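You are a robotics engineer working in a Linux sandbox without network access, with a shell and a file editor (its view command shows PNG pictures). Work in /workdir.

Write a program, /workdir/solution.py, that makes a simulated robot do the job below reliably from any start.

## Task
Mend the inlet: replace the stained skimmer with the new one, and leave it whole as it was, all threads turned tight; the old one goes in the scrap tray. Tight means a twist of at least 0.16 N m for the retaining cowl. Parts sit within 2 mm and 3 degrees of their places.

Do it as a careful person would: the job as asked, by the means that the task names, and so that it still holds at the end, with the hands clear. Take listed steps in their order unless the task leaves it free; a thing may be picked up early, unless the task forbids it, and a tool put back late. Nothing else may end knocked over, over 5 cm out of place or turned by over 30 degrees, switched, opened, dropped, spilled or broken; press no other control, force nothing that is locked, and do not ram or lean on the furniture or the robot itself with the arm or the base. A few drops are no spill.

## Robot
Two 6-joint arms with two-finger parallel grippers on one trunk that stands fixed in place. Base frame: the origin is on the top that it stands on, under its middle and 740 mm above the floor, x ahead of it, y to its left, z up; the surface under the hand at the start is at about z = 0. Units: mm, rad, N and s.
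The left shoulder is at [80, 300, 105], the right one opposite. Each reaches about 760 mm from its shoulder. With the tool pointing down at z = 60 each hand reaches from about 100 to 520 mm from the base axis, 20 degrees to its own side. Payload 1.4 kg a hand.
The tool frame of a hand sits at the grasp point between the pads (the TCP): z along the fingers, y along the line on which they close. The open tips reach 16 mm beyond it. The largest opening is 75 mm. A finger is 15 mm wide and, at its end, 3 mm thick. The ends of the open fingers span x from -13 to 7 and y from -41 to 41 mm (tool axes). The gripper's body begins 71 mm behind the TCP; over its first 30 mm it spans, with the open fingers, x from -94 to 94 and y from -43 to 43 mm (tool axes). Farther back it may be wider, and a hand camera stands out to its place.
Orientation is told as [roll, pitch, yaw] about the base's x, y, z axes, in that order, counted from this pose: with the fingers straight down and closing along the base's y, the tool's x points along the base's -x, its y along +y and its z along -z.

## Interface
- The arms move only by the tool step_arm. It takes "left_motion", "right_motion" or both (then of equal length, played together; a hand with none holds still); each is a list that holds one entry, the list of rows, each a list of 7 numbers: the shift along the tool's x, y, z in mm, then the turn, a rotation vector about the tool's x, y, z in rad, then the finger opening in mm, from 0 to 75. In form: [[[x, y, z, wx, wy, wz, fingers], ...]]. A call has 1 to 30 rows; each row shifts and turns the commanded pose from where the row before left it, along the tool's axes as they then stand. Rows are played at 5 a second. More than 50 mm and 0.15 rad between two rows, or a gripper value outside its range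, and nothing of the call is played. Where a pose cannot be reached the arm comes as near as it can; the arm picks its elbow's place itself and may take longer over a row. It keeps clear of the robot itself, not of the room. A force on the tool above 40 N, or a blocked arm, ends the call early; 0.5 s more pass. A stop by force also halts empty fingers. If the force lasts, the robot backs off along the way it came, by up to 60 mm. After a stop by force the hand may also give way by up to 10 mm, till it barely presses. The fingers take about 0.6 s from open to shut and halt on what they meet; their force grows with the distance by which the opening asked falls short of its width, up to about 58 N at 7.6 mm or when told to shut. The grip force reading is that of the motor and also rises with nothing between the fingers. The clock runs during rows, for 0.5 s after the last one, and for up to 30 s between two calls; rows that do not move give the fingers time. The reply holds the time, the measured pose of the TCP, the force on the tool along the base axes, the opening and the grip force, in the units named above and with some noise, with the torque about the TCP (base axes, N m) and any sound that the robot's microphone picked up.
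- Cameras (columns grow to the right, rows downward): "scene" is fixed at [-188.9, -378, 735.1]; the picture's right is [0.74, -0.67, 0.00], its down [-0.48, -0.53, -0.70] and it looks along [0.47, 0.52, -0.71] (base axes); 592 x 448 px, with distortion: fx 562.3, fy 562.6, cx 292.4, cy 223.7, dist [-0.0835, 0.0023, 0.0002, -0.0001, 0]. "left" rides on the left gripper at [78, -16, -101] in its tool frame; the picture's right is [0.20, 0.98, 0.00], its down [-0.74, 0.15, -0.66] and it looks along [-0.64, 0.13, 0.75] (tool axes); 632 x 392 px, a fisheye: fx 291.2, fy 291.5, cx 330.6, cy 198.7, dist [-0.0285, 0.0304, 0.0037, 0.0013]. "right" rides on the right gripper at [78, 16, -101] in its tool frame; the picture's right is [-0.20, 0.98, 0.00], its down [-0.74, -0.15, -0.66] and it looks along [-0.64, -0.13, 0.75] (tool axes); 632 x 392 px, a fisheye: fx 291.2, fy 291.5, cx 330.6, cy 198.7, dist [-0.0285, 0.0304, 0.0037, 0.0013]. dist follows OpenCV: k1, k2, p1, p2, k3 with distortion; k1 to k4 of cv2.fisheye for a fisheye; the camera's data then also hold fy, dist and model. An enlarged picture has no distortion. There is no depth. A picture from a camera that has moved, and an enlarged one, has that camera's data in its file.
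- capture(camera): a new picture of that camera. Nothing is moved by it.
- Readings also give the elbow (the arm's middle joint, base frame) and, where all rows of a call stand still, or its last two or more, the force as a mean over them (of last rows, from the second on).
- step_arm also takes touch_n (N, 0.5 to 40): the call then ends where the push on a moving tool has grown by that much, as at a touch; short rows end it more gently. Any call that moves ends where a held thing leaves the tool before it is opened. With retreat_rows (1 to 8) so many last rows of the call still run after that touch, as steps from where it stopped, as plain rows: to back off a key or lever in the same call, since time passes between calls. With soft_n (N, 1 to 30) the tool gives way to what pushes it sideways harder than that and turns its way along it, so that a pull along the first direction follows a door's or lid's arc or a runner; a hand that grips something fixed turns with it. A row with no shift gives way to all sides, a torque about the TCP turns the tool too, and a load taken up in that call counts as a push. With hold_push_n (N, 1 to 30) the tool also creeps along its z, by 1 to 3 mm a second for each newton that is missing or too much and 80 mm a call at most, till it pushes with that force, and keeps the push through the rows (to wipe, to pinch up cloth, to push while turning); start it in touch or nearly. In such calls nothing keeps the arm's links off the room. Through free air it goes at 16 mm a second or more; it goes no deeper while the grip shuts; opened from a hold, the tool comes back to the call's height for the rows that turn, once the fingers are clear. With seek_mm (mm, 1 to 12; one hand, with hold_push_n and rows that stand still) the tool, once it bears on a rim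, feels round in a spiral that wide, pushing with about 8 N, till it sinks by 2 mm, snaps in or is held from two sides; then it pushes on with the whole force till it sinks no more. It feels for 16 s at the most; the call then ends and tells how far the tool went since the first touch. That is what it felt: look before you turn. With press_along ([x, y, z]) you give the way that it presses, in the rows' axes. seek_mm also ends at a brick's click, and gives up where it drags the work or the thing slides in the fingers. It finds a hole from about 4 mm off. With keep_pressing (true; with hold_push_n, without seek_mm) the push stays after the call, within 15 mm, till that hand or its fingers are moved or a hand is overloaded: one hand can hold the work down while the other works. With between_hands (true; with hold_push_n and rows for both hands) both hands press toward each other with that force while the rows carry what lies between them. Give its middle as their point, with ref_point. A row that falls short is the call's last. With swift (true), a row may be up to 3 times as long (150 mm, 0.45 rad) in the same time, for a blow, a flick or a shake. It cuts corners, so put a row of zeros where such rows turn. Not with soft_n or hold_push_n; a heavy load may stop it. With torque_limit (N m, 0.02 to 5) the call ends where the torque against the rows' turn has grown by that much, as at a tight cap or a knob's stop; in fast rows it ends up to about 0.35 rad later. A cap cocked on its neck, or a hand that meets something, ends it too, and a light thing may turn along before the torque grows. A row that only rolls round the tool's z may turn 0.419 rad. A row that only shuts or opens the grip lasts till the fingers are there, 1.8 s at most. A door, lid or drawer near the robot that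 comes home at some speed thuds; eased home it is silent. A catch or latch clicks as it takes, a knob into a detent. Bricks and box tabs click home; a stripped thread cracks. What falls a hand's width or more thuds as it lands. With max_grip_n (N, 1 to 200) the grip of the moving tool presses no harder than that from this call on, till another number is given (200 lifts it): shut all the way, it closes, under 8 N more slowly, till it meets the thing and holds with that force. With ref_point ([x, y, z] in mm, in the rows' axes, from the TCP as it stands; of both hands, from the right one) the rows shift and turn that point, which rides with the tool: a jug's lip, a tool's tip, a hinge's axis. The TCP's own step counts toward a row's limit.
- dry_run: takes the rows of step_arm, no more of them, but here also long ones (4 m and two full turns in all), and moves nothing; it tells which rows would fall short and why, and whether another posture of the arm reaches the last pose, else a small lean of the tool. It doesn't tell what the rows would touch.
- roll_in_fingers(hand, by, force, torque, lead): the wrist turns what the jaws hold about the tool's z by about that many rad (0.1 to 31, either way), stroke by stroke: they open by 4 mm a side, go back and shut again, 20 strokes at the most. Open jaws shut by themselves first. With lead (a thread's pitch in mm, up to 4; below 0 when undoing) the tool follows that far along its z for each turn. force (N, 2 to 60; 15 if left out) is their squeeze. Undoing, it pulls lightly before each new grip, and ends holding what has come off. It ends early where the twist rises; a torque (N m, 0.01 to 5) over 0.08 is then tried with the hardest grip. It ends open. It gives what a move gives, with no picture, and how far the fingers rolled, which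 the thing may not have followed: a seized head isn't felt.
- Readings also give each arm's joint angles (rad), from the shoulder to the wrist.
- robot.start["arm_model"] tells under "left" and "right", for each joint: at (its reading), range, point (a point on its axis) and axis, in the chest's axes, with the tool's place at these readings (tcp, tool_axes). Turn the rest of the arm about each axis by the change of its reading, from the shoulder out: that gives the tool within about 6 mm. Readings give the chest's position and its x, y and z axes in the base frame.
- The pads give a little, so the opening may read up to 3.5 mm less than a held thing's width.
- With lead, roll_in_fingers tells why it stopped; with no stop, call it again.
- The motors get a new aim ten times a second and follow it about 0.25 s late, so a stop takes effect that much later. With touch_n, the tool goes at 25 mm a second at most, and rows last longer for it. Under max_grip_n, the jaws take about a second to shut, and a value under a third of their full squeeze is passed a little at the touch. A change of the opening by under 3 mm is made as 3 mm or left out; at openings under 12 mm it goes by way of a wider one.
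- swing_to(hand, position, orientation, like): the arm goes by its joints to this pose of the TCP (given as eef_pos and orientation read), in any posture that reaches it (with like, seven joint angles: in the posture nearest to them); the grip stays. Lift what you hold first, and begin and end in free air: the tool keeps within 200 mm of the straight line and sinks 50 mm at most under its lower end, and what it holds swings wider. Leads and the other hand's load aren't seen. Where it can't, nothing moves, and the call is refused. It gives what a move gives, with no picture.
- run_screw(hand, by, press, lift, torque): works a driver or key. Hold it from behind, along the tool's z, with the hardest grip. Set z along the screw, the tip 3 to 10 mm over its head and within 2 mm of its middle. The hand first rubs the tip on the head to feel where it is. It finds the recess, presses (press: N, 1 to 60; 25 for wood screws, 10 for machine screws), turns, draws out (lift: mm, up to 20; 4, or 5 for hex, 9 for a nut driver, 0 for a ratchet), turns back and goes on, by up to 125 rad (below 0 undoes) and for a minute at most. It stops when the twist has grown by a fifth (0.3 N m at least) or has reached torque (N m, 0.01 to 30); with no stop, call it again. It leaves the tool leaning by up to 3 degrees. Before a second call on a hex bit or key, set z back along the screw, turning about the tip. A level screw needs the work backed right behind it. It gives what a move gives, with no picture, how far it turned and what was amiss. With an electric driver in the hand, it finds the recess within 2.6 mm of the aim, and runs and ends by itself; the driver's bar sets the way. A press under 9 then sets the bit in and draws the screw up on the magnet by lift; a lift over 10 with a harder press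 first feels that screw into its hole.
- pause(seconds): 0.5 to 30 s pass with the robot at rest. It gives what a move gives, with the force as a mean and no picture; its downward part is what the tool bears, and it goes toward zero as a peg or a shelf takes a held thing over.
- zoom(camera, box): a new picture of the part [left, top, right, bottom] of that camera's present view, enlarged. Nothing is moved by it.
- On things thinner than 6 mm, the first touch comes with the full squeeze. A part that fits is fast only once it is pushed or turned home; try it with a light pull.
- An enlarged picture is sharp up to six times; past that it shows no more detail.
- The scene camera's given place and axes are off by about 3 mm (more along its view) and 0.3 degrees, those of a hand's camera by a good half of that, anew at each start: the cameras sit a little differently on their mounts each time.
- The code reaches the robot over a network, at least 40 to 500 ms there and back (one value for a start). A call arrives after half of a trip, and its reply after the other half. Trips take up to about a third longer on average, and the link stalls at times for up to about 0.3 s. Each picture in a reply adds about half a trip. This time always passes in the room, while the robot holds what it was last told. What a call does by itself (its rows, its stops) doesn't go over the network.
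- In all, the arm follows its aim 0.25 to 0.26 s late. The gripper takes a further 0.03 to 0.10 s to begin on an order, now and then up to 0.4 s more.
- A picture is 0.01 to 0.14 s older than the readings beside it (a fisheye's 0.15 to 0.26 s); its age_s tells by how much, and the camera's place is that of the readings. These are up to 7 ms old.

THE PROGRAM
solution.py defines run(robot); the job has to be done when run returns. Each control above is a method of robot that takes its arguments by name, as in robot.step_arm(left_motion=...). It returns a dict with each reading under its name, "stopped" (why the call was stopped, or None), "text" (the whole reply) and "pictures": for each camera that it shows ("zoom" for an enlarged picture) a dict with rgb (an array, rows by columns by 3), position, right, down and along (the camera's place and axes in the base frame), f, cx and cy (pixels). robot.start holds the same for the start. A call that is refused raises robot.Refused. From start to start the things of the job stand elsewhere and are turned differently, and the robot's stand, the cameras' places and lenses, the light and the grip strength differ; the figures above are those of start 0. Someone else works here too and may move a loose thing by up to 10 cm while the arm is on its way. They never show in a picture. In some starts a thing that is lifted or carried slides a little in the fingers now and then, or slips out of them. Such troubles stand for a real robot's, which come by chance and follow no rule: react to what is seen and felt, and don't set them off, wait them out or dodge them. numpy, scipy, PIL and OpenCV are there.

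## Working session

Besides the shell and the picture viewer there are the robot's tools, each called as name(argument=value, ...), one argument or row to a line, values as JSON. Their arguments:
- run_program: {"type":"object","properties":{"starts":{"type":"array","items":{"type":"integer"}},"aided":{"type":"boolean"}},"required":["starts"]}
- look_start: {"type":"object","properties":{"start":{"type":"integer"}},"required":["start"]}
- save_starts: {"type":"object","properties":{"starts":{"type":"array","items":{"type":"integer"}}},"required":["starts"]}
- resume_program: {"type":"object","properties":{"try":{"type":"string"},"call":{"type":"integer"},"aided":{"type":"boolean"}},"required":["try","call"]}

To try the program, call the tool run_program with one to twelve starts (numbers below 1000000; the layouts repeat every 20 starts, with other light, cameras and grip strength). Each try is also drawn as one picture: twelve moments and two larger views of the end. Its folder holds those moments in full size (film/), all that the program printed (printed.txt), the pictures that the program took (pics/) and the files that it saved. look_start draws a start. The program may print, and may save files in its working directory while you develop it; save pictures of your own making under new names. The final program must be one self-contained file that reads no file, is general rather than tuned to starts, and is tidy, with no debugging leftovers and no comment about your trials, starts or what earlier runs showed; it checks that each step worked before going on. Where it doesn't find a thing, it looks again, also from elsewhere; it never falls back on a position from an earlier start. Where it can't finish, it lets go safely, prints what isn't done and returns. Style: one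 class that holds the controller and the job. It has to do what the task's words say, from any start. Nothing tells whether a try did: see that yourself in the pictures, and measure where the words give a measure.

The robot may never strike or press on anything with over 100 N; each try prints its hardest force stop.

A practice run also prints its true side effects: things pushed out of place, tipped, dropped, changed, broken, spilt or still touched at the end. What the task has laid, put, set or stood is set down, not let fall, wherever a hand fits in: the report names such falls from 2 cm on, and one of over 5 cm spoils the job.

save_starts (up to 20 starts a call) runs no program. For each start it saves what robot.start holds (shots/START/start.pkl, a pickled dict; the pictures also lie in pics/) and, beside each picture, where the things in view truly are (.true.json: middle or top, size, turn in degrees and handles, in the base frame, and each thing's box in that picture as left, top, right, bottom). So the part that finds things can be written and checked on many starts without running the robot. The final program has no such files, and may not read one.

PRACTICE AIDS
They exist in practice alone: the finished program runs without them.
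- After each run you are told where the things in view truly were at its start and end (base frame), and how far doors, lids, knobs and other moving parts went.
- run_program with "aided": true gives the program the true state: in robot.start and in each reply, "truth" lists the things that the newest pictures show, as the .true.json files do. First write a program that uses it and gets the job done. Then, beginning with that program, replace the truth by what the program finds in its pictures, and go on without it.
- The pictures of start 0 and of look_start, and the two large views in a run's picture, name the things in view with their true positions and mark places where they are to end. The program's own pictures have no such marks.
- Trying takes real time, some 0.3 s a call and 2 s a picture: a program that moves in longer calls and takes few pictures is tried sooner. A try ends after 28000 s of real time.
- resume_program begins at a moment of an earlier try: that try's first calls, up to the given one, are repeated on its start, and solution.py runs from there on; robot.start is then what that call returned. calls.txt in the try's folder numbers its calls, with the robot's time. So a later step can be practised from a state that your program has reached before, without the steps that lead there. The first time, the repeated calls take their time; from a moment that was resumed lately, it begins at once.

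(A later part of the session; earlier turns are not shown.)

```bash
cd /workdir/dev; sed -n 1,420p core5.py
```

```text
"""Replaces the stained skimmer of an ion inlet.

The hand on the side of the spares unscrews the cowl and sets it and the parts above the skimmer aside,
the other hand takes the stained skimmer to the scrap tray, and the first builds the inlet up again.
Things are found by laying models of their edges on the pictures. Each arm learns its joint errors from
views of the inlet block. Lengths are in mm, and a part's pose is that of the middle of its foot.
"""
from contextlib import suppress
from functools import cache
from itertools import islice, zip_longest

import cv2
import numpy as np
from scipy.ndimage import map_coordinates
from scipy.optimize import least_squares
from scipy.spatial.transform import Rotation

UP = np.array([0.0, 0.0, 1.0])
DOWN = np.diag([-1.0, 1.0, -1.0])
SIDE = {"left": 1, "right": -1}
JOINTS = [0, 1, 3, 4, 5, 6]
WRIST = 3
# Likely size of an arm's errors: joint offsets, sag per N m, shift and turn of the camera, shift of the shoulder.
ARM_SPREAD = np.r_[np.radians([1.5, 1.5, 1.5, 2.5, 2.5, 2.5, 0.15, 0.3, 0.6]), [0.3] * 3, np.radians([0.25] * 3), 6, 6]
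# Where the left hand views the block from to learn them, as offset and yaw; the right hand mirrors this.
STATIONS = [(-30, 140, 125, -1.35), (-115, 30, 100, -0.25), (-100, -50, 110, 0.4), (0, 0, 135, 0.75), (0, 0, 130, -2.3)]

# A finger in tool axes, y counted from its pad: the outline that the camera sees, and points that enclose it.
FINGER_OUTLINE = np.array([[6.1, 7.1, -10.7], [6.1, 2.6, 14.8], [5.4, 1.1, 16.0],
                           [4.2, 0.2, 16.0], [-5.8, -0.2, 14.8], [-31.0, 0.6, -13.9]])
FINGER = np.array([[x, y, 16 - 87 * share] for share in (0, 0.06, 0.12, 0.2, 0.3, 0.45, 0.6, 0.8, 1)
                   for x in (7, -6.5 - 79 * share) for y in (0, 3 + 29 * share ** 1.5)])
GRIPPER_BODY = np.array([[x, y, -71] for x in np.linspace(-94, 100, 9) for y in (-43, 0, 43)], float)
TIPS = 16.0

BLOCK, SPARES, SCRAP = "inlet block", "spares tray", "scrap tray"
COWL, OLD, NEW = "retaining cowl", "stained skimmer", "new skimmer"
STACK = SPACER, SAMPLER, INSULATOR, GAS = "spacer ring", "sampling cone", "insulator ring", "gas cone"
BLOCK_TOP, TRAY_FLOOR, TRAY_RIM, FLANGE = 32.0, 4.0, 16.0, 9.0
BOSS_TIERS = [(27, 36), (22, 44), (15, 48)]
THREAD_PITCH, THREAD_LENGTH = 1.5, 4.5
TURNING_GRIP = 30.0
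SLANT = 0.75
TRIES = 7
# Where to look from for a fallen piece, as offsets from the place where it was lost.
ROUND = [(0, 0), (-90, 0), (-40, 90), (-40, -90), (-130, 60), (-130, -60), (30, 170), (30, -170)]
SECTORS = np.array([[np.cos(angle), np.sin(angle)] for angle in np.arange(6) * np.pi / 3])
LIGHT, BLUE, RED = range(3)
NEAR, ALL, FAR = 1, 0, -1

# Round edges of an upright piece: radius, height, the side that shows, picture layer, sign of the step inward (0: either).
COLLAR_EDGES = [(18.8, 8.7, ALL, LIGHT, 0), (15.1, 9, NEAR, LIGHT, 0), (15.1, 11.6, NEAR, LIGHT, 0), (13.85, 12.8, ALL, LIGHT, 0)]
RING_EDGES = [*COLLAR_EDGES, (10.9, 12.9, ALL, LIGHT, 0)]
CONE_EDGES = [*COLLAR_EDGES, (10.05, 12.9, ALL, LIGHT, 0), (0.8, 21.9, ALL, LIGHT, -1)]
GAS_EDGES = [(19, 7.9, NEAR, LIGHT, 1), (19, 8.5, FAR, LIGHT, 0), (15.1, 11.25, NEAR, LIGHT, 1),
             (13, 12.9, ALL, LIGHT, -1), (2.4, 28.5, ALL, BLUE, -1)]
COWL_EDGES = [(26.75, 55.6, NEAR, LIGHT, 0), (26.1, 56.4, FAR, BLUE, 1), (25.2, 57, NEAR, LIGHT, 0), (15.7, 57, ALL, LIGHT, 0)]
JOINT_EDGES = {SAMPLER: [(18.9, 0, NEAR, BLUE, -1)], INSULATOR: [(19, -0.1, NEAR, BLUE, 1)],
               GAS: [(18.9, 0.1, NEAR, BLUE, 1), (19, -0.1, NEAR, LIGHT, -1)]}
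# Shapes: the section as (radius, height) corners, the edges above the foot, and (radius, top) of enclosing cylinders.
COLLAR = [(15.4, 4.3), (15.3, 1), (16.2, 0), (18.9, 0), (19, 8.7), (15.1, 9), (15.1, 11.8), (13.9, 12.9)]
RING = dict(section=[(10.9, 4.3), *COLLAR, (10.9, 12.9)], edges=RING_EDGES, tiers=[(19, 13)])
CONE = dict(section=[(0, 17), (8.8, 8), (8.8, 4.3), *COLLAR, (10, 12.9), (0, 22.5)], edges=CONE_EDGES, tiers=[(19, 13), (8, 22)])
NOZZLE = dict(section=[(0, 24), (12, 8), (12, 4.3), *COLLAR[:-1], (13, 12.9), (2.7, 28.5), (0, 28.5)], edges=GAS_EDGES, tiers=[(19, 13), (10, 29)])
CUP = dict(section=[(15.7, 50), (23, 50), (23, 0), (27, 0), (27, 55.4), (25.2, 57), (15.7, 57)], edges=COWL_EDGES, tiers=[(27, 57)])
# Seat is the height of a piece's foot on the block. It stands out in a picture layer with a sign, and has a range of light and of blue.
PIECES = {
    OLD: dict(CONE, seat=44.0, contrast=(BLUE, -1), hue=[(0, 9), (-9, -0.33)], grasp=18.0),
    NEW: dict(CONE, seat=44.0, contrast=(LIGHT, 1), hue=[(0, 9), (-0.33, 0.6)], opening=48.0),
    SPACER: dict(RING, seat=53.0, contrast=(LIGHT, 1), hue=[(4.6, 9), (-0.26, 0.3)]),
    SAMPLER: dict(CONE, seat=62.0, contrast=(BLUE, -1), hue=[(0, 9), (-9, -0.33)]),
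    INSULATOR: dict(RING, seat=71.0, contrast=(BLUE, -1), hue=[(4.0, 9), (-0.75, -0.14)]),
    GAS: dict(NOZZLE, seat=80.0, contrast=(LIGHT, -1), hue=[(0, 4.8), (-0.3, 0.35)]),
    COWL: dict(CUP, seat=36.0, contrast=(BLUE, 1), hue=[(0, 9), (0.35, 9)], grasp=22.0, opening=70.0, play=12.0),
}


def stacked(pieces):
    """Describes pieces that stand on one another and are handled as one part.

    Grasp is the height of the TCP over its foot, play how far it may slide from there, and opening that of the fingers round it.
    """
    lowest, top, rise = PIECES[pieces[0]], PIECES[pieces[-1]], FLANGE * (len(pieces) - 1)
    edges = [(27, 0, NEAR, BLUE, 1) if pieces == (COWL,) else (19, 0, NEAR, LIGHT, 0)]
    for number, piece in enumerate(pieces):
        own = (JOINT_EDGES[piece] if number else []) + (top["edges"] if piece == pieces[-1] else [])
        edges += [(radius, height + FLANGE * number, *mark) for radius, height, *mark in own]
    solid = np.zeros((256, 128), np.uint8)
    for number, piece in enumerate(pieces):
        cv2.fillPoly(solid, [np.rint(4 * (np.array(PIECES[piece]["section"]) + [0, 2 + FLANGE * number])).astype(np.int32)], 1)
    return dict({"grasp": 17.5, "play": 4.5, "opening": 54.0}, **dict(lowest, pieces=pieces, edges=edges, solid=cv2.erode(solid, np.ones((5, 5))) > 0,
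                                                       tiers=[(radius, height + rise) for radius, height in top["tiers"]]))


RUNS = [STACK[first:last] for first in range(4) for last in range(4, first, -1)]
PARTS = {" + ".join(pieces): stacked(pieces) for pieces in [(OLD,), (NEW,), *RUNS, (COWL,)]}
UPPER = " + ".join(STACK)


# ---- poses

def frame(place=(0, 0, 0), turn=(0, 0, 0)):
    pose = np.eye(4)
    pose[:3, :3] = cv2.Rodrigues(np.array(turn, float))[0]
    pose[:3, 3] = place
    return pose


def upright(place, yaw):
    pose = frame(place, UP * yaw)
    pose[:3, :3] = pose[:3, :3] @ DOWN
    return pose


def inverse(pose):
    back = np.eye(4)
    back[:3, :3] = pose[:3, :3].T
    back[:3, 3] = -pose[:3, :3].T @ pose[:3, 3]
    return back


def carry(pose, points):
    return np.asarray(points, float) @ pose[:3, :3].T + pose[:3, 3]


def gap(start, end):
    """Shift and turn, in the common frame, that lead from one pose to another."""
    return np.r_[end[:3, 3] - start[:3, 3], Rotation.from_matrix(end[:3, :3] @ start[:3, :3].T).as_rotvec()]


def moved(pose, shift, turn=(0, 0, 0)):
    out = frame(pose[:3, 3] + shift, turn)
    out[:3, :3] = out[:3, :3] @ pose[:3, :3]
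    return out


def heading(pose):
    return np.arctan2(-pose[0, 1], pose[1, 1])


def tilt(pose):
    return np.arccos(min(1.0, abs(pose[2, 2])))


def stands(pose):
    return pose[2, 2] > 0.993


def wrap(angle, period=2 * np.pi):
    return (angle + period / 2) % period - period / 2


def unit(vectors):
    return vectors / np.maximum(np.linalg.norm(vectors, axis=-1, keepdims=True), 1e-9)


def steps(reach, step):
    count = int(round(reach / step))
    return np.arange(-count, count + 1) * step


def grid(*axes):
    return np.stack(np.meshgrid(*axes), -1).reshape(-1, len(axes))


# ---- edge models: rows of point, tangent, picture layer, sign of the step to the tangent's left, weight

def ring(radius, height, count, centre=(0, 0), mark=(LIGHT, 1, 1)):
    a = np.linspace(0, 2 * np.pi, count, endpoint=False)
    return np.c_[centre[0] + radius * np.cos(a), centre[1] + radius * np.sin(a), np.full(count, float(height)),
                 -np.sin(a), np.cos(a), np.zeros(count), np.tile(mark, (count, 1))]


def line(start, end, count, margin, mark):
    start, end = np.array(start, float), np.array(end, float)
    share = np.linspace(margin, 1 - margin, count)[:, None]
    return np.c_[start + share * (end - start), np.tile([*unit(end - start), *mark], (count, 1))]


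def rectangle(half, height, count, mark):
    corners = np.c_[np.array([[1, 1], [-1, 1], [-1, -1], [1, -1]]) * half, [height] * 4]
    return np.vstack([line(a, b, count, 0.08, mark) for a, b in zip(corners, np.roll(corners, -1, 0))])


def edges_of(name, eye):
    """The edges of a thing that show from the point eye, both in the thing's own frame."""
    if name == BLOCK:
        holes = [ring(3.8, BLOCK_TOP, 14, centre, (LIGHT, -1, 1)) for centre in grid([-40, 40], [-40, 40])]
        return np.vstack(holes + [rectangle([50, 50], BLOCK_TOP - 1.3, 18, (LIGHT, 1, 0.15))])
    if name in (SPARES, SCRAP):
        mark = (LIGHT if name == SPARES else RED, 1, 0.3)
        foot, floor, rim = (rectangle([65 - inset, 55 - inset], height, 16, mark) for inset, height in ((1, 1), (4, 5), (0.5, 15.5)))
        near = np.cross(foot[:, 3:6], eye - foot[:, :3])[:, 2:] < 0
        return np.where(near, foot, rim) if name == SCRAP else np.vstack([rim, np.where(near, foot, floor)[::2]])
    pieces = []
    for radius, height, side, layer, sign in PARTS[name]["edges"]:
        curve = ring(radius, height, int(np.clip(2.5 * radius, 24, 48)), mark=(layer, sign, 1))
        facing = (unit(curve[:, :2]) * unit(eye[:2] - curve[:, :2])).sum(1)
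        pieces.append(curve[side * facing >= 0.2 * abs(side)])
    return np.vstack(pieces)


def middle(name):
    return UP * PARTS[name]["tiers"][0][1] / 2


def passes_through(name, points, eye, way=1):
    """For each point, whether the ray from it toward the eye (or away from it) passes through a part."""
    rays = points[:, None] + way * np.arange(1.0, 50, 1.5)[:, None] * unit(eye - points)[:, None]
    rows, columns = 4 * (rays[..., 2] + 2), 4 * np.hypot(rays[..., 0], rays[..., 1])
    return PARTS[name]["solid"][np.clip(rows, 0, 255).astype(int), np.clip(columns, 0, 127).astype(int)].any(1)


@cache
def face_rings(piece):
    """Rings along the middles of a piece's faces, and their normals. Their weight below zero says that no edge is there."""
    rings, normals, section = [], [], np.array(PIECES[piece]["section"], float)
    for start, end in zip(section, np.roll(section, -1, 0)):
        length, (sideways, upward) = np.linalg.norm(end - start), unit(end - start)[::-1] * [1, -1]
        for radius, height in np.linspace(start, end, int(length ** 0.6) + 2)[1:-1] if length > 2.5 else []:
            rings.append(ring(radius, height, int(radius), mark=(LIGHT, 0, -1)))
            normals.append((unit(rings[-1][:, :3] * [1, 1, 0]) * sideways + UP * upward) * min(length, 6))
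    return np.vstack(rings), np.vstack(normals)


def faces_of(name, eye, piece):
    """The face rings of one of a part's pieces that show from the point eye."""
    curve, normals = face_rings(piece)
    curve = curve + np.r_[UP * FLANGE * PARTS[name]["pieces"].index(piece), np.zeros(6)]
    curve = curve[(normals * unit(eye - curve[:, :3])).sum(1) > 1.6]
    return curve[~passes_through(name, curve[:, :3], eye)]


@cache
def corner_rings(piece):
    knurl = [line(point, point + 18 * UP, 2, 0.1, (LIGHT, 0, 1)) for point in ring(27, 35, 24)[:, :3] if piece == COWL]
    return np.vstack(knurl + [ring(radius, height, int(1.5 * radius), mark=(LIGHT, 0, 1)) for radius, height in PIECES[piece]["section"]])


def looks_of(piece, eye):
    """The edges and faces of a piece that show from the point eye, on whichever side that is."""
    way, turn = eye - middle(piece), frame(turn=UP * np.arctan2(eye[1], eye[0]))
    curve = looks_from(piece, round(np.arccos(unit(way)[2]) * 32) / 32, 40 * round(np.linalg.norm(way) / 40) + 1)
    return np.c_[carry(turn, curve[:, :3]), carry(turn, curve[:, 3:6]), curve[:, 6:]]


@cache
def looks_from(piece, angle, distance):
    eye = middle(piece) + distance * np.array([np.sin(angle), 0, np.cos(angle)])
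    section, curves = PIECES[piece]["section"], [corner_rings(piece)]
    for (radius, height), (next_radius, next_height) in zip(section, section[1:]):
        if next_height > height + 5:
            cosine = (radius + (next_radius - radius) * (eye[2] - height) / (next_height - height)) / (eye[0] + 1e-9)
            for side in (1, -1) if abs(cosine) < 1 else ():
                flank = frame(turn=UP * side * np.arccos(cosine))
                ends = carry(flank, [[radius, 0, height], [next_radius, 0, next_height]])
                curves.append(line(*ends, int((next_height - height) / 3), 0.15, (LIGHT, 0, 1)))
    curve = np.vstack(curves)
    curve = curve[~passes_through(piece, curve[:, :3], eye)]
    across = np.rint(curve[:, :3] @ np.linalg.svd([eye])[2][1:].T / 2)
    curve = curve[np.unique(across @ [1, 1000], return_index=True)[1]]
    if piece not in (GAS, NEW):
        rim = ~passes_through(piece, curve[:, :3], eye, -1) & (np.hypot(curve[:, 0], curve[:, 1]) > 0.6 * PIECES[piece]["tiers"][0][0])
        inward = np.sign((np.cross(eye - curve[:, :3], curve[:, 3:6]) * (middle(piece) - curve[:, :3])).sum(1))
        curve[rim, 6], curve[rim, 7] = PIECES[piece]["contrast"][0], inward[rim] * PIECES[piece]["contrast"][1]
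    return np.vstack([curve, faces_of(piece, eye, piece)])


def behind_cylinder(eye, points, foot, radius, height):
    levels = foot[2] + np.linspace(0, height, 12)[:, None]
    share = (levels - points[:, 2]) / (eye[2] - points[:, 2])
    crossing = points[:, :2] + share[..., None] * (eye[:2] - points[:, :2])
    return ((share > 0) & (np.linalg.norm(crossing - foot[:2], axis=-1) < radius)).any(0)


# ---- pictures

def camera_pose(picture):
    pose = frame(picture["position"])
    pose[:3, :3] = Rotation.from_matrix(np.array([picture[k] for k in ("right", "down", "along")]).T).as_matrix()
    return pose


def project(picture, points):
    """Pixels of points given in the camera's frame."""
    x, y, z = np.moveaxis(points, -1, 0)
    k = picture.get("dist")
    if picture.get("model") == "fisheye":
        off = np.hypot(x, y) + 1e-9
        angle = np.arctan2(off, z)
        square = angle * angle
        scale = angle * (1 + square * (k[0] + square * (k[1] + square * (k[2] + square * k[3])))) / off
    else:
        scale = 1 / np.maximum(z, 1.0)
        if k is not None:
            square = np.minimum((x * x + y * y) * scale * scale, 1.5)
            scale = scale * (1 + square * (k[0] + square * k[1]))
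    return np.stack([picture["cx"] + picture["f"] * x * scale, picture["cy"] + picture.get("fy", picture["f"]) * y * scale], -1)


def as_view(picture, eye):
    """A picture with its camera's pose, its layers and a mask of the pixels that may be used."""
    red, green, blue = np.log(np.moveaxis(picture["rgb"], -1, 0).astype(np.float32) + 15)
    rows, columns = np.indices(blue.shape)[:, 3:-3, 3:-3]
    lit = np.hypot(columns - picture["cx"], rows - picture["cy"]) < (1.1 * picture["f"] if picture.get("model") == "fisheye" else np.inf)
    return dict(picture, eye=eye, layers=np.stack([blue, blue - red, red - green]), free=np.pad(lit.astype(np.uint8), 3))


def blurred(view, blur):
    return np.stack([cv2.GaussianBlur(layer, (0, 0), blur) for layer in view["layers"]])


def pixel_index(view, pixels):
    height, width = view["free"].shape
    pixels = np.clip(np.rint(pixels), 0, [width - 1, height - 1]).astype(int)
    return pixels[..., 1] * width + pixels[..., 0]


def outline(view, pose, curve):
    """Pixels of a curve and the normals that point to its left as the camera sees it."""
    pose = inverse(view["eye"]) @ pose
    pixels = project(view, carry(pose, curve[:, :3]))
    along = unit(project(view, carry(pose, curve[:, :3] + 0.2 * curve[:, 3:6])) - pixels)
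    return pixels, np.c_[along[:, 1], -along[:, 0]]


def pixels_per_mm(view, pose):
    return view["f"] / np.linalg.norm(pose[:3, 3] + 20 * UP - view["eye"][:3, 3])


def sight_axes(view, place):
    """Two directions across the line of sight to a place, and the one along it."""
    along = unit(place - view["eye"][:3, 3])
    across = unit(np.cross(along, view["eye"][:3, 1]))
    return np.array([across, np.cross(along, across), along])


def sweep(view, model, poses, shifts, grain):
    """For each pose the shift that lays the model best on edges, as (score, pose), the best first."""
    blur = max(0.8, 0.6 * grain * pixels_per_mm(view, poses[len(poses) // 2]))
    free = cv2.erode(view["free"], np.ones((2 * int(1.5 * blur) + 1,) * 2, np.uint8))
    down, right = (slope.reshape(-1) for slope in np.gradient(blurred(view, blur), axis=(1, 2)) * (free * blur / 0.07))
    back, rated = inverse(view["eye"]), []
    for pose in poses:
        curve = model(pose)
        normals = outline(view, pose, curve)[1]
        points = carry(back @ pose, curve[:, :3])[None] + (shifts @ back[:3, :3].T)[:, None]
        index = pixel_index(view, project(view, points)) + curve[:, 6].astype(int) * free.size
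        slope = right[index] * normals[:, 0] + down[index] * normals[:, 1]
        edge = curve[:, 8] > 0
        weights = np.where(edge, 1 / edge.sum(), -1 / max(1, (~edge).sum()))
        score = np.tanh(np.where(curve[:, 7] == 0, np.abs(slope), slope * curve[:, 7])) @ weights
        rated.append((score.max(), moved(pose, shifts[score.argmax()])))
    return sorted(rated, key=lambda item: -item[0])


def find_edges(layers, curve, pixels, normals, reach):
    """For each point of a curve the steepest fitting edge along its normal, and whether there is one."""
    offsets = steps(reach, 0.5)
    at = pixels[:, None] + offsets[:, None] * normals[:, None]
    profile = map_coordinates(layers, [curve[:, 6:7] + 0 * offsets, at[..., 1], at[..., 0]], order=1, mode="nearest")
    slope = 2 * np.gradient(profile, axis=1)
    slope = np.where(curve[:, 7:8] == 0, np.abs(slope), slope * curve[:, 7:8])
    best, peak = slope.argmax(1), slope.max(1)
    weight = np.clip(slope - 0.5 * peak[:, None], 0, None) * (np.abs(offsets - offsets[best, None]) < 2.1)
    offset = (weight * offsets).sum(1) / (weight.sum(1) + 1e-9)
    return pixels + offset[:, None] * normals, (peak > 0.03) & (best > 0) & (best < len(offsets) - 1)


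def fit_edges(view, curve, pose, spread, reaches):
    """Fits a curve's pose to edges. Gives the pose, which of the points in view lie on edges, and the covariance."""
    curve = curve[view["free"].ravel()[pixel_index(view, outline(view, pose, curve)[0])] > 0]
    if len(curve) < 20:
        return pose, np.zeros(1), None
    layers, back, x = blurred(view, 0.9), inverse(view["eye"]), np.zeros(6)

    def posed(v):
        return pose @ frame(v[:3] * spread[:3], v[3:] * spread[3:])

    def misses(v):
        return ((project(view, carry(back @ posed(v), curve[:, :3])) - edges) * normals).sum(1)

    for number, reach in enumerate(reaches, 1):
        pixels, normals = outline(view, posed(x), curve)
        edges, good = find_edges(layers, curve, pixels, normals, max(reach, 3.0))
        weight = good * (curve[:, 8] if number == len(reaches) else 1.0) / max(0.6, reach / 5)
        fit = least_squares(lambda v: np.r_[misses(v) * weight, v], x, loss="soft_l1", max_nfev=20)
        x = fit.x
    on_edge = good & (np.abs(misses(x)) * np.sqrt(curve[:, 8]) < 1.5)
    return posed(x), on_edge, np.linalg.pinv(fit.jac.T @ fit.jac) * np.outer(spread, spread)


def spot(view, model, guess, reach, grain, spread, swing=0.0, axis=UP):
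    """Fits a model that lies within reach of a guess, and may be turned by swing about one of its axes."""
    size = np.linalg.norm(model(guess)[:, :3], axis=1).mean()
    axes = sight_axes(view, guess[:3, 3] + 20 * UP)

    def best_near(pose, span, step, turn, depths):
        poses = [pose @ frame(turn=np.multiply(axis, angle)) for angle in steps(turn, 1.5 * step / size)]
        return sweep(view, model, poses, grid(steps(span, step), steps(span, step), depths) @ axes, step)[0]

    rough = [guess] + [best_near(guess, reach, grain, swing, [share * spread[2]])[1] for share in (-2, 0, 2)]
    fine = [best_near(pose, 1.4 * grain, max(0.33, grain / 3), min(swing, 1.5 * grain / size), steps(1.5, 0.5) * spread[2]) for pose in rough]
    pose = max(fine, key=lambda item: item[0])[1]
    reaches = np.array([1.2, 0.6, 0.3, 0.0]) * grain * pixels_per_mm(view, pose)
    return fit_edges(view, model(pose), pose, np.array(spread, float), reaches)


def aimed_at(view, centre, reach, grain):
    """A view turned toward a place, with two pixels to a grain. Its layers are the steps of light and blue in 16 directions."""
    eye, span = view["eye"].copy(), steps(reach, grain / 2)
    eye[:3, :3], distance = sight_axes(view, centre).T, np.linalg.norm(centre - eye[:3, 3])
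    pixels = project(view, carry(inverse(view["eye"]) @ eye, grid(span, span, [distance]))).reshape(len(span), -1, 2).astype(np.float32)
    free = cv2.erode(cv2.remap(view["free"], pixels, None, cv2.INTER_NEAREST), np.ones((5, 5), np.uint8))
    layers = [cv2.GaussianBlur(cv2.remap(layer, pixels, None, cv2.INTER_LINEAR), (0, 0), 1.2) for layer in view["layers"][:2]]
    down, right = np.gradient(np.array(layers), axis=(1, 2)) * (free * np.float32(17))
    angles = np.arange(16, dtype=np.float32)[:, None, None, None] * np.pi / 8
    return dict(eye=eye, f=2 * distance / grain, cx=len(span) // 2, cy=len(span) // 2, free=free,
                layers=np.tanh(right * np.cos(angles) + down * np.sin(angles)))
```

```bash
cd /workdir/dev; sed -n 420,830p core5.py
```

```text
def sweep_turned(view, piece, pose, turns, reach, depths, grain):
    """Scores and poses, the best first, of a piece that is turned about its middle and shifted across and along the line of sight.

    Edges have to show on nearly all sides of it, and none on its faces.
    """
    centre = frame(middle(piece))
    view = aimed_at(view, carry(pose, middle(piece)), 1.7 * PIECES[piece]["tiers"][0][0] + reach, grain)
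    eye, rated = view["eye"], []
    shifts = grid(*[steps(2 * reach / grain, 1 + (reach > 2)).astype(int)] * 2)
    nearer = 1 - np.array(depths)[:, None, None] / (view["f"] * grain / 2)
    for turn in turns:
        turned = pose @ centre @ frame(turn=turn) @ inverse(centre)
        curve = looks_of(piece, carry(inverse(turned), eye[:3, 3]))
        pixels, normals = outline(view, turned, curve)
        direction = (np.rint(np.arctan2(normals[:, 1], normals[:, 0]) * 8 / np.pi) + 8 * (curve[:, 7] < 0)) % 16
        index = pixel_index(view, view["cx"] + (pixels - view["cx"]) * nearer) + (2 * direction + curve[:, 6]).astype(int) * view["free"].size
        values = view["layers"].take(index.T[:, :, None] + shifts @ [1, len(view["free"])], mode="clip").reshape(len(curve), -1)
        np.abs(values, out=values, where=curve[:, 7:8] == 0)
        edge = curve[:, 8] > 0
        sectors = np.maximum(0, SECTORS @ unit(pixels - pixels[edge].mean(0)).T) ** 6 * edge
        weights = np.float32(np.vstack([edge, ~edge, sectors]) * (1 + np.abs(curve[:, 7])))
        edges, faces, *sides = weights / (weights.sum(1, keepdims=True) + 1e-6) @ values
        score = (2 * edges + np.sort(sides, axis=0)[1]) / (2.4 + 60 / edge.sum()) - faces * 0.45 / grain
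        depth, shift = divmod(score.argmax(), len(shifts))
        swung = eye @ frame(turn=np.cross(UP, [*shifts[shift], 0]) / view["f"]) @ frame(UP * depths[depth]) @ inverse(eye)
        rated.append((score.max(), swung @ turned))
    return sorted(rated, key=lambda item: -item[0])


def polish(view, piece, pose, reach):
    """The score and pose of a piece that lies about like this, within reach."""
    for swing, span, depth, grain in ((0.14, reach, 9, 0.9), (0.05, 0.9, 6, 0.45), (0.025, 0.45, 3, 0.45)):
        turns = grid(steps(swing, min(swing, 0.07)), steps(swing, min(swing, 0.07)), [0])
        score, pose = sweep_turned(view, piece, pose, turns, span, steps(depth, depth / 3), grain)[0]
    return score, pose


def tumbled(view, piece, centre, reach):
    """Scores and poses, the best first, of a piece that lies in any way with its middle within reach of a place."""
    number = np.arange(400) + 0.5
    turns = np.arccos(1 - number / 200)[:, None] * np.c_[np.cos(2.4 * number), np.sin(2.4 * number), 0 * number]
    rough, flip = [], frame(UP * (PIECES[piece]["tiers"][0][1] if piece == COWL else FLANGE), [np.pi, 0, 0])
    for _, pose in sweep_turned(view, piece, frame(centre - middle(piece)), turns, reach, [-9, -3, 3, 9], 0.9):
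        if len(rough) < 12 and all(pose[:3, 2] @ other[:3, 2] < 0.96 for other in rough):
            rough.append(pose)
    return sorted((polish(view, piece, pose, 1.8) for pose in rough + [pose @ flip for pose in rough[:2]]), key=lambda item: -item[0])


def of_hue(view, piece, points):
    """For those of the points that show in a view, whether they have a piece's colour there."""
    index = pixel_index(view, project(view, carry(inverse(view["eye"]), points)))
    values = view["layers"].reshape(3, -1).T[index[view["free"].ravel()[index] > 0]]
    low, high = np.transpose([*PIECES[piece]["hue"], (-9, 0.75)])
    return ((low < values) & (values < high)).all(1)


def colours_match(view, name, pose):
    eye = carry(inverse(pose), view["eye"][:3, 3])
    matches = [of_hue(view, piece, carry(pose, faces_of(name, eye, piece)[:, :3])) for piece in PARTS[name]["pieces"]]
    return all(match.sum() >= 0.45 * len(match) for match in matches)


def unevenness(view, points):
    return view["layers"].reshape(3, -1)[:, pixel_index(view, project(view, carry(inverse(view["eye"]), points)))].std(1).max()


def blobs(view, piece, centre, reach):
    """Places on the table, the likeliest first, where something of a piece's size stands out as that piece would."""
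    (layer, sign), span = PIECES[piece]["contrast"], steps(reach, 4.0)
    places = grid(span, span, [0]) + [*centre[:2], 0] + middle(piece)
    index = pixel_index(view, project(view, carry(inverse(view["eye"]), places))).reshape(len(span), -1)
    seen, plan, size = view["free"].ravel()[index].astype(np.float32), view["layers"][layer].ravel()[index], PIECES[piece]["tiers"][0][0] / 8
    near, wide = (cv2.GaussianBlur(plan * seen, (0, 0), blur) / (cv2.GaussianBlur(seen, (0, 0), blur) + 1e-6) for blur in (size, 2.5 * size))
    score = (sign * (near - wide) * seen).ravel()
    while score.max() > 0.1:
        place = places[score.argmax()]
        score[np.linalg.norm(places - place, axis=1) < 14 * size] = 0
        yield place


def triangulate(piece, sightings):
    """The pose of a piece that was seen in two views, or None if they are too alike or disagree."""
    centres = [carry(pose, middle(piece)) for _, pose in sightings]
    axes = [sight_axes(view, centre) * [[1], [1], [0.25]] for (view, _), centre in zip(sightings, centres)]
    centre, miss = np.linalg.lstsq(np.vstack(axes), np.concatenate([rows @ centre for rows, centre in zip(axes, centres)]), rcond=None)[:2]
    first, second = (pose for _, pose in sightings)
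    if miss[0] > 12 or first[:3, 2] @ second[:3, 2] < 0.975 or unit(axes[0][2]) @ unit(axes[1][2]) > 0.985:
        return None
    pose = moved(first, 0, np.cross(first[:3, 2], second[:3, 2]) / 2)
    return moved(pose, centre - carry(pose, middle(piece)))


class InletJob:
    def __init__(self, robot):
        self.robot = robot
        self.state = dict(robot.start)
        self.lens = dict(robot.start["pictures"])
        self.chest = np.array(robot.start["chest position"], float)
        self.arm = {hand: {key: np.array(robot.start["arm_model"][hand][key], float)
                           for key in ("at", "range", "point", "axis", "tcp", "tool_axes")} for hand in SIDE}
        self.mount = {hand: inverse(self.reading(hand)) @ camera_pose(self.lens[hand]) for hand in SIDE}
        self.errors = {hand: np.zeros(len(ARM_SPREAD)) for hand in SIDE}
        self.opening = {hand: 75.0 for hand in SIDE}
        self.touch = {hand: 12.0 for hand in SIDE}
        self.wrist_reserve = 0.04
        self.poses = {}
        self.built = {name: PARTS[name]["seat"] for name in (OLD, UPPER, COWL)}
        self.held = {}
        self.astray = {}
        self.hand_at = {}
        self.unscrewed = 0.0

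    # ---- the arms as they truly stand

    def reading(self, hand):
        pose = frame(self.state[hand + "_eef_pos"])
        pose[:3, :3] = Rotation.from_euler("xyz", self.state[hand + "_orientation"]).as_matrix() @ DOWN
        return pose

    def chain(self, hand, angles):
        """The tool's pose at these joint angles, with each joint's axis and a point on it."""
        arm, pose, axes, points = self.arm[hand], frame(self.chest), [], []
        for joint, angle in zip(JOINTS, angles):
            axis, point = unit(arm["axis"][joint]), arm["point"][joint]
            axes.append(pose[:3, :3] @ axis)
            points.append(carry(pose, point))
            link = frame(turn=axis * (angle - arm["at"][joint]))
            link[:3, 3] = point - link[:3, :3] @ point
            pose = pose @ link
        tool = frame(arm["tcp"])
        tool[:3, :3] = unit(arm["tool_axes"]).T
        return pose @ tool, np.array(axes), np.array(points)

    def true_pose(self, hand, angles, errors):
        tool, axes, points = self.chain(hand, angles)
        masses = np.array([1.2, 1.0, 0.7, 0.9])
        centres = np.array([(points[1] + points[2]) / 2, (points[2] + points[3]) / 2, points[4], points[5] + 60 * tool[:3, 2]])
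        angles = angles + errors[:6]
        for joint in (1, 2, 3):
            moment = masses[joint - 1:] @ (centres[joint - 1:] - points[joint])
            angles[joint] += errors[5 + joint] * np.cross(moment, -9.81e-3 * UP) @ axes[joint]
        return moved(self.chain(hand, angles)[0], [*errors[15:], 0])

    def solve(self, hand, goal, angles=None, as_read=False):
        """Joint angles for a pose and their least room to a limit. At the wrist's limit the tool leans instead."""
        arm = self.arm[hand]
        low, high = arm["range"][JOINTS].T
        highest = np.inf if as_read else high[WRIST] - self.wrist_reserve
        if angles is None:
            angles = np.r_[self.bearing(hand, goal[:3, 3]) * arm["axis"][0, 2], arm["at"][JOINTS[1:5]], 0.0]
        for _ in range(40):
            tool, axes, points = self.chain(hand, angles)
            miss = gap(tool if as_read else self.true_pose(hand, angles, self.errors[hand]), goal) * np.repeat([1, 200], 3)
            slope = np.vstack([np.cross(axes, tool[:3, 3] - points).T, 200 * axes.T])
            step = np.linalg.solve(slope.T @ slope + np.eye(6), slope.T @ miss)
            if angles[WRIST] + step[WRIST] > highest:
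                miss -= slope[:, WRIST] * (highest - angles[WRIST])
                slope[:3, WRIST] = 0
                step = np.linalg.solve(slope.T @ slope + np.eye(6), slope.T @ miss)
                step[WRIST] = highest - angles[WRIST]
            angles = angles + step / max(1.0, np.abs(step).max() / 0.35)
            if np.abs(step).max() < 2e-4:
                return angles, np.delete(np.minimum(angles - low, high - angles), WRIST).min()
        return angles, -1.0

    def bearing(self, hand, place):
        way = place - self.chest - self.arm[hand]["point"][0]
        return np.arctan2(way[1], way[0])

    def angles(self, hand):
        rounded = np.array(self.state[hand + "_joint angles"], float)[JOINTS]
        return self.solve(hand, self.reading(hand), rounded, as_read=True)[0]

    def tool(self, hand):
        return self.true_pose(hand, self.angles(hand), self.errors[hand])

    def camera(self, hand, errors):
        return self.mount[hand] @ frame(errors[9:12], errors[12:15])

    def yaw(self, hand, pose):
        """A pose's yaw, counted so that it has no jump within the hand's range."""
        middle = -0.85 * SIDE[hand]
        return middle + wrap(heading(pose) - middle)

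    # ---- what is where

    def where(self, name):
        if name in self.built:
            return self.poses[BLOCK] @ frame(UP * self.built[name])
        if name in self.held:
            hand, grip = self.held[name]
            return self.tool(hand) @ grip
        return self.poses[name]

    def load(self, hand):
        return next((name for name, (holder, _) in self.held.items() if holder == hand), None)

    def lose(self, name):
        """Notes that a part's pieces may now lie anywhere round where it was."""
        self.astray.update(dict.fromkeys(PARTS[name]["pieces"], self.where(name)[:3, 3]))
        for known in (self.held, self.built, self.poses):
            known.pop(name, None)

    def loose(self):
        return [name for name in self.poses if name in PARTS and name not in self.held and name not in self.built]

    def hand_for(self, name):
        return self.hand_at[SCRAP if name == OLD else SPARES]

    def scrapped(self):
        return OLD in self.loose() and (np.abs(carry(inverse(self.poses[SCRAP]) @ self.poses[OLD], middle(OLD))) < [50, 40, 20]).all()

    def on_inlet(self, name):
        """The pose of a part that has dropped straight onto what is built."""
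        pieces = sum(len(PARTS[part]["pieces"]) for part in self.built)
        return self.poses[BLOCK] @ frame(UP * (PARTS[COWL]["seat"] + THREAD_LENGTH if name == COWL else PARTS[NEW]["seat"] + FLANGE * pieces))

    def beneath(self, place):
        """The name of the block or tray that lies under a place, if any."""
        for name, half in ((BLOCK, (50, 50)), (SPARES, (62, 52)), (SCRAP, (62, 52))):
            if name in self.poses and (np.abs(carry(inverse(self.poses[name]), [*place[:2], 0])[:2]) < half).all():
                return name
        return None

    def ground(self, place):
        return {BLOCK: BLOCK_TOP, SPARES: TRAY_FLOOR, SCRAP: TRAY_FLOOR, None: 0.0}[self.beneath(place)]

    def grounded(self, place):
        return frame([*place[:2], self.ground(place)])

    def obstacles(self, but=None, inside=None):
        """Upright prisms, each a pose, the half sides of a rectangle, a radius round that, and the height of the top.

        A tray counts as solid, but for the one that the fingers are to work inside: there all beyond its walls does.
        """
        block = self.poses[BLOCK]
        prisms = [(block, (50, 50), 0, BLOCK_TOP)] + [(block, (0, 0), radius, top) for radius, top in BOSS_TIERS]
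        for name in {*self.built, *self.poses} - {but, BLOCK, *self.held}:
            pose = self.where(name)
            if name in (SPARES, SCRAP):
                walls = ((82, 0, (20, 92)), (-82, 0, (20, 92)), (0, 72, (102, 20)), (0, -72, (102, 20)))
                prisms += [(pose @ frame([x, y, 0]), half, 0, TRAY_RIM) for x, y, half in (walls if name == inside else [(0, 0, (65, 55))])]
            elif stands(pose):
                prisms += [(pose, (0, 0), radius, pose[2, 3] + top) for radius, top in PARTS[name]["tiers"]]
            else:
                corners, centre = carry(pose, corner_rings(name)[:, :3]), carry(pose, middle(name))
                prisms.append((frame(centre), (0, 0), np.linalg.norm((corners - centre)[:, :2], axis=1).max(), corners[:, 2].max()))
        return prisms

    def hull(self, hand, opening, laden=True):
        """Points on the outside of the gripper and of what it holds, in tool axes."""
        finger = FINGER + [0, opening / 2, 0]
        points = [finger, finger * [1, -1, 1], GRIPPER_BODY]
        for name, (holder, grip) in self.held.items():
            if holder == hand and laden:
                points += [carry(grip, ring(share * PARTS[name]["tiers"][0][0], 0, 16)[:, :3]) for share in (0.4, 1)]
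                points.append(carry(grip, corner_rings(PARTS[name]["pieces"][0])[::2, :3]))
        return np.vstack(points)

    @staticmethod
    def distances(points, prisms):
        """How far each point is beside each prism, and how far above its top."""
        beside, above = [], []
        for pose, half, radius, top in prisms:
            out = np.abs(carry(inverse(pose), points)[:, :2]) - half
            beside.append(np.linalg.norm(np.maximum(out, 0), axis=1) + np.minimum(out.max(1), 0) - radius)
            above.append(points[:, 2] - top)
        return np.array(beside), np.array(above)

    def clearance(self, points, but=None, inside=None):
        trunk = [(frame(), (0, 0), 52, 70), (frame(), (0, 0), 35, 1000)]
        return np.maximum(*self.distances(points, self.obstacles(but, inside) + trunk)).min()

    def rise_to_clear(self, points, margin, but=None, inside=None):
        """How far points have to go up to be clear by a margin of the table and of all that is on it."""
        beside, above = self.distances(points, self.obstacles(but, inside))
        return margin - min(points[:, 2].min() - TRAY_FLOOR * (inside in (SPARES, SCRAP)), above[beside < margin].min(initial=np.inf))

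    def strain(self, hand, pose):
        """How badly an arm gets to a pose, in mm of clearance that it is worth."""
        angles, room = self.solve(hand, pose)
        return 100 * max(0.0, 0.15 - room) + 60 * tilt(inverse(pose) @ self.true_pose(hand, angles, self.errors[hand]))

    def choose_yaw(self, hand, places, name=None, wish=None, square_to=None):
        """The yaw with the most room for the hand, open round a part, at these places, and its merit in mm of clearance."""
        wish = self.yaw(hand, self.tool(hand)) if wish is None else wish
        hull, rated = self.hull(hand, PARTS[name]["opening"] if name else 75.0, laden=name not in self.held), []
        yaws = self.bearing(hand, places[0]) + steps(1.75, 0.175)
        if square_to is not None:
            yaws = np.unique(np.round((yaws - square_to) / (np.pi / 6))) * np.pi / 6 + square_to
        for yaw in yaws:
            poses = [upright(place, yaw) for place in places]
            merit = min(14.0, *(self.clearance(carry(pose, hull), name, self.beneath(pose[:3, 3])) for pose in poses))
            merit -= sum(self.strain(hand, pose) for pose in poses)
            rated.append((merit - abs(yaw - wish), yaw, merit))
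        return max(rated)[1:]

    # ---- moving

    def call(self, name, **arguments):
        reply = getattr(self.robot, name)(**arguments)
        self.state.update(reply)
        return reply

    def play(self, hand, rows, **options):
        """Plays rows and tells whether all were played."""
        for first in range(0, len(rows), 30):
            reply = self.call("step_arm", **{hand + "_motion": [rows[first:first + 30]]}, **options)
            self.mind_load(hand)
            if "out of reach" in reply["text"]:
                self.wrist_reserve = min(0.16, self.wrist_reserve + 0.03)
            if reply["stopped"] or "out of reach" in reply["text"]:
                return False
        return True

    def mind_load(self, hand):
        """Notices when the grip on a part has gone slack or the part has left the fingers."""
        name = self.load(hand)
        if name is None:
            return
        slack = self.state[hand + "_grip_force"] < 5
        if slack:
            self.call("step_arm", **{hand + "_motion": [self.still(hand, 10)]})
        if self.state[hand + "_width"] < 5:
            if name in self.built:
                del self.held[name]
            else:
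                self.lose(name)
            raise RuntimeError(f"the {name} slipped out of the fingers")
        if slack:
            raise RuntimeError(f"the grip on the {name} went slack")

    def still(self, hand, count):
        return [[0.0] * 6 + [self.opening[hand]]] * count

    def rows_through(self, hand, poses):
        rows, angles, last = [], self.angles(hand), self.reading(hand)
        for goal in poses:
            angles, room = self.solve(hand, goal, angles)
            if room < 0:
                raise RuntimeError(f"the {hand} hand cannot reach {np.round(goal[:3, 3])}")
            pose = self.chain(hand, angles)[0]
            step = gap(np.eye(4), inverse(last) @ pose)
            count = int(max(np.linalg.norm(step[:3]) / 48, np.linalg.norm(step[3:]) / 0.148)) + 1
            rows += [[*map(float, step / count), self.opening[hand]]] * count
            last = pose
        return rows

    def between(self, hand, start, goal, pace):
        """Poses on the straight way to a goal, at most pace apart."""
        swing = self.yaw(hand, goal) - self.yaw(hand, start)
        way = gap(start, moved(goal, 0, -UP * swing))
        count = int(max(np.linalg.norm(way[:3]) / pace, np.hypot(swing, np.linalg.norm(way[3:])) / 0.13)) + 1
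        return [moved(moved(start, way[:3] * share, way[3:] * share), 0, UP * swing * share)
                for share in np.arange(1, count + 1) / count]

    def rows_to(self, hand, goal, pace):
        return self.rows_through(hand, self.between(hand, self.tool(hand), goal, pace))

    def advance(self, hand, goal, pace):
        """Goes straight toward a pose. Slow moves, which are those near things, stop at a touch."""
        guard = {"touch_n": self.touch[hand]} if pace < 9 else {}
        for _ in range(3):
            if self.play(hand, self.rows_to(hand, goal, pace) + self.still(hand, 1), **guard):
                return
            if self.state["stopped"]:
                break
        raise RuntimeError(f"the {hand} hand does not get to {np.round(goal[:3, 3])}")

    def move(self, hand, goal, pace=20.0, within=None):
        """Goes straight to a pose, and then corrects for the joints' friction till it is within so many mm."""
        before = np.array(self.state[hand + "_force"])
        self.advance(hand, goal, pace)
        goal = self.true_pose(hand, self.solve(hand, goal, self.angles(hand))[0], self.errors[hand])
        for _ in range(5 if within else 0):
            miss = gap(self.tool(hand), goal)
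            if np.linalg.norm(miss[:3]) < within and np.linalg.norm(miss[3:]) < 0.012 * within + 0.004:
                break
            if (before - self.state[hand + "_force"]) @ unit(miss[:3]) > self.touch[hand]:
                raise RuntimeError(f"something is in the way of the {hand} hand")
            self.advance(hand, moved(self.tool(hand), 0.8 * miss[:3], 0.8 * miss[3:]), pace)

    def safe_height(self, hand, pose, margin):
        return pose[2, 3] + self.rise_to_clear(carry(pose, self.hull(hand, max(self.opening[hand], self.state[hand + "_width"]))), margin)

    def travel(self, hand, goal, margin=7.0):
        """Goes up, over what is in the way and down to a pose. A held part is kept low, by this margin."""
        margin, pace, floor = (margin, 10.0, 0.0) if self.load(hand) else (10.0, 20.0, 90.0)
        for _ in range(3):
            start = self.tool(hand)
            poses = [start] + self.between(hand, start, goal, pace)
            heights = np.array([max(floor, self.safe_height(hand, pose, margin)) for pose in poses])
            heights[[0, -1]] = np.maximum(heights[[0, -1]], [start[2, 3], goal[2, 3]])
            heights = np.minimum(np.maximum.accumulate(heights), np.maximum.accumulate(heights[::-1])[::-1])
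            order = np.arange(len(poses))
            heights = (heights - 0.8 * pace * np.abs(order - order[:, None])).max(1)
            poses = [moved(pose, UP * (height - pose[2, 3])) for pose, height in zip(poses, heights)]
            if heights[0] > start[2, 3] + 2:
                self.move(hand, poses[0], 0.6 * pace, 2.0)
            if self.play(hand, self.rows_through(hand, poses[1:]) + self.still(hand, 1)):
                break
        else:
            raise RuntimeError(f"the {hand} hand does not get to {np.round(goal[:3, 3])}")
        if heights[-1] > goal[2, 3] + 1:
            self.move(hand, goal, 0.6 * pace)

    def grip(self, hand, opening, force=200.0):
        self.opening[hand] = float(opening)
        self.play(hand, self.still(hand, 6 if opening == 0 else 4), max_grip_n=float(force))
```

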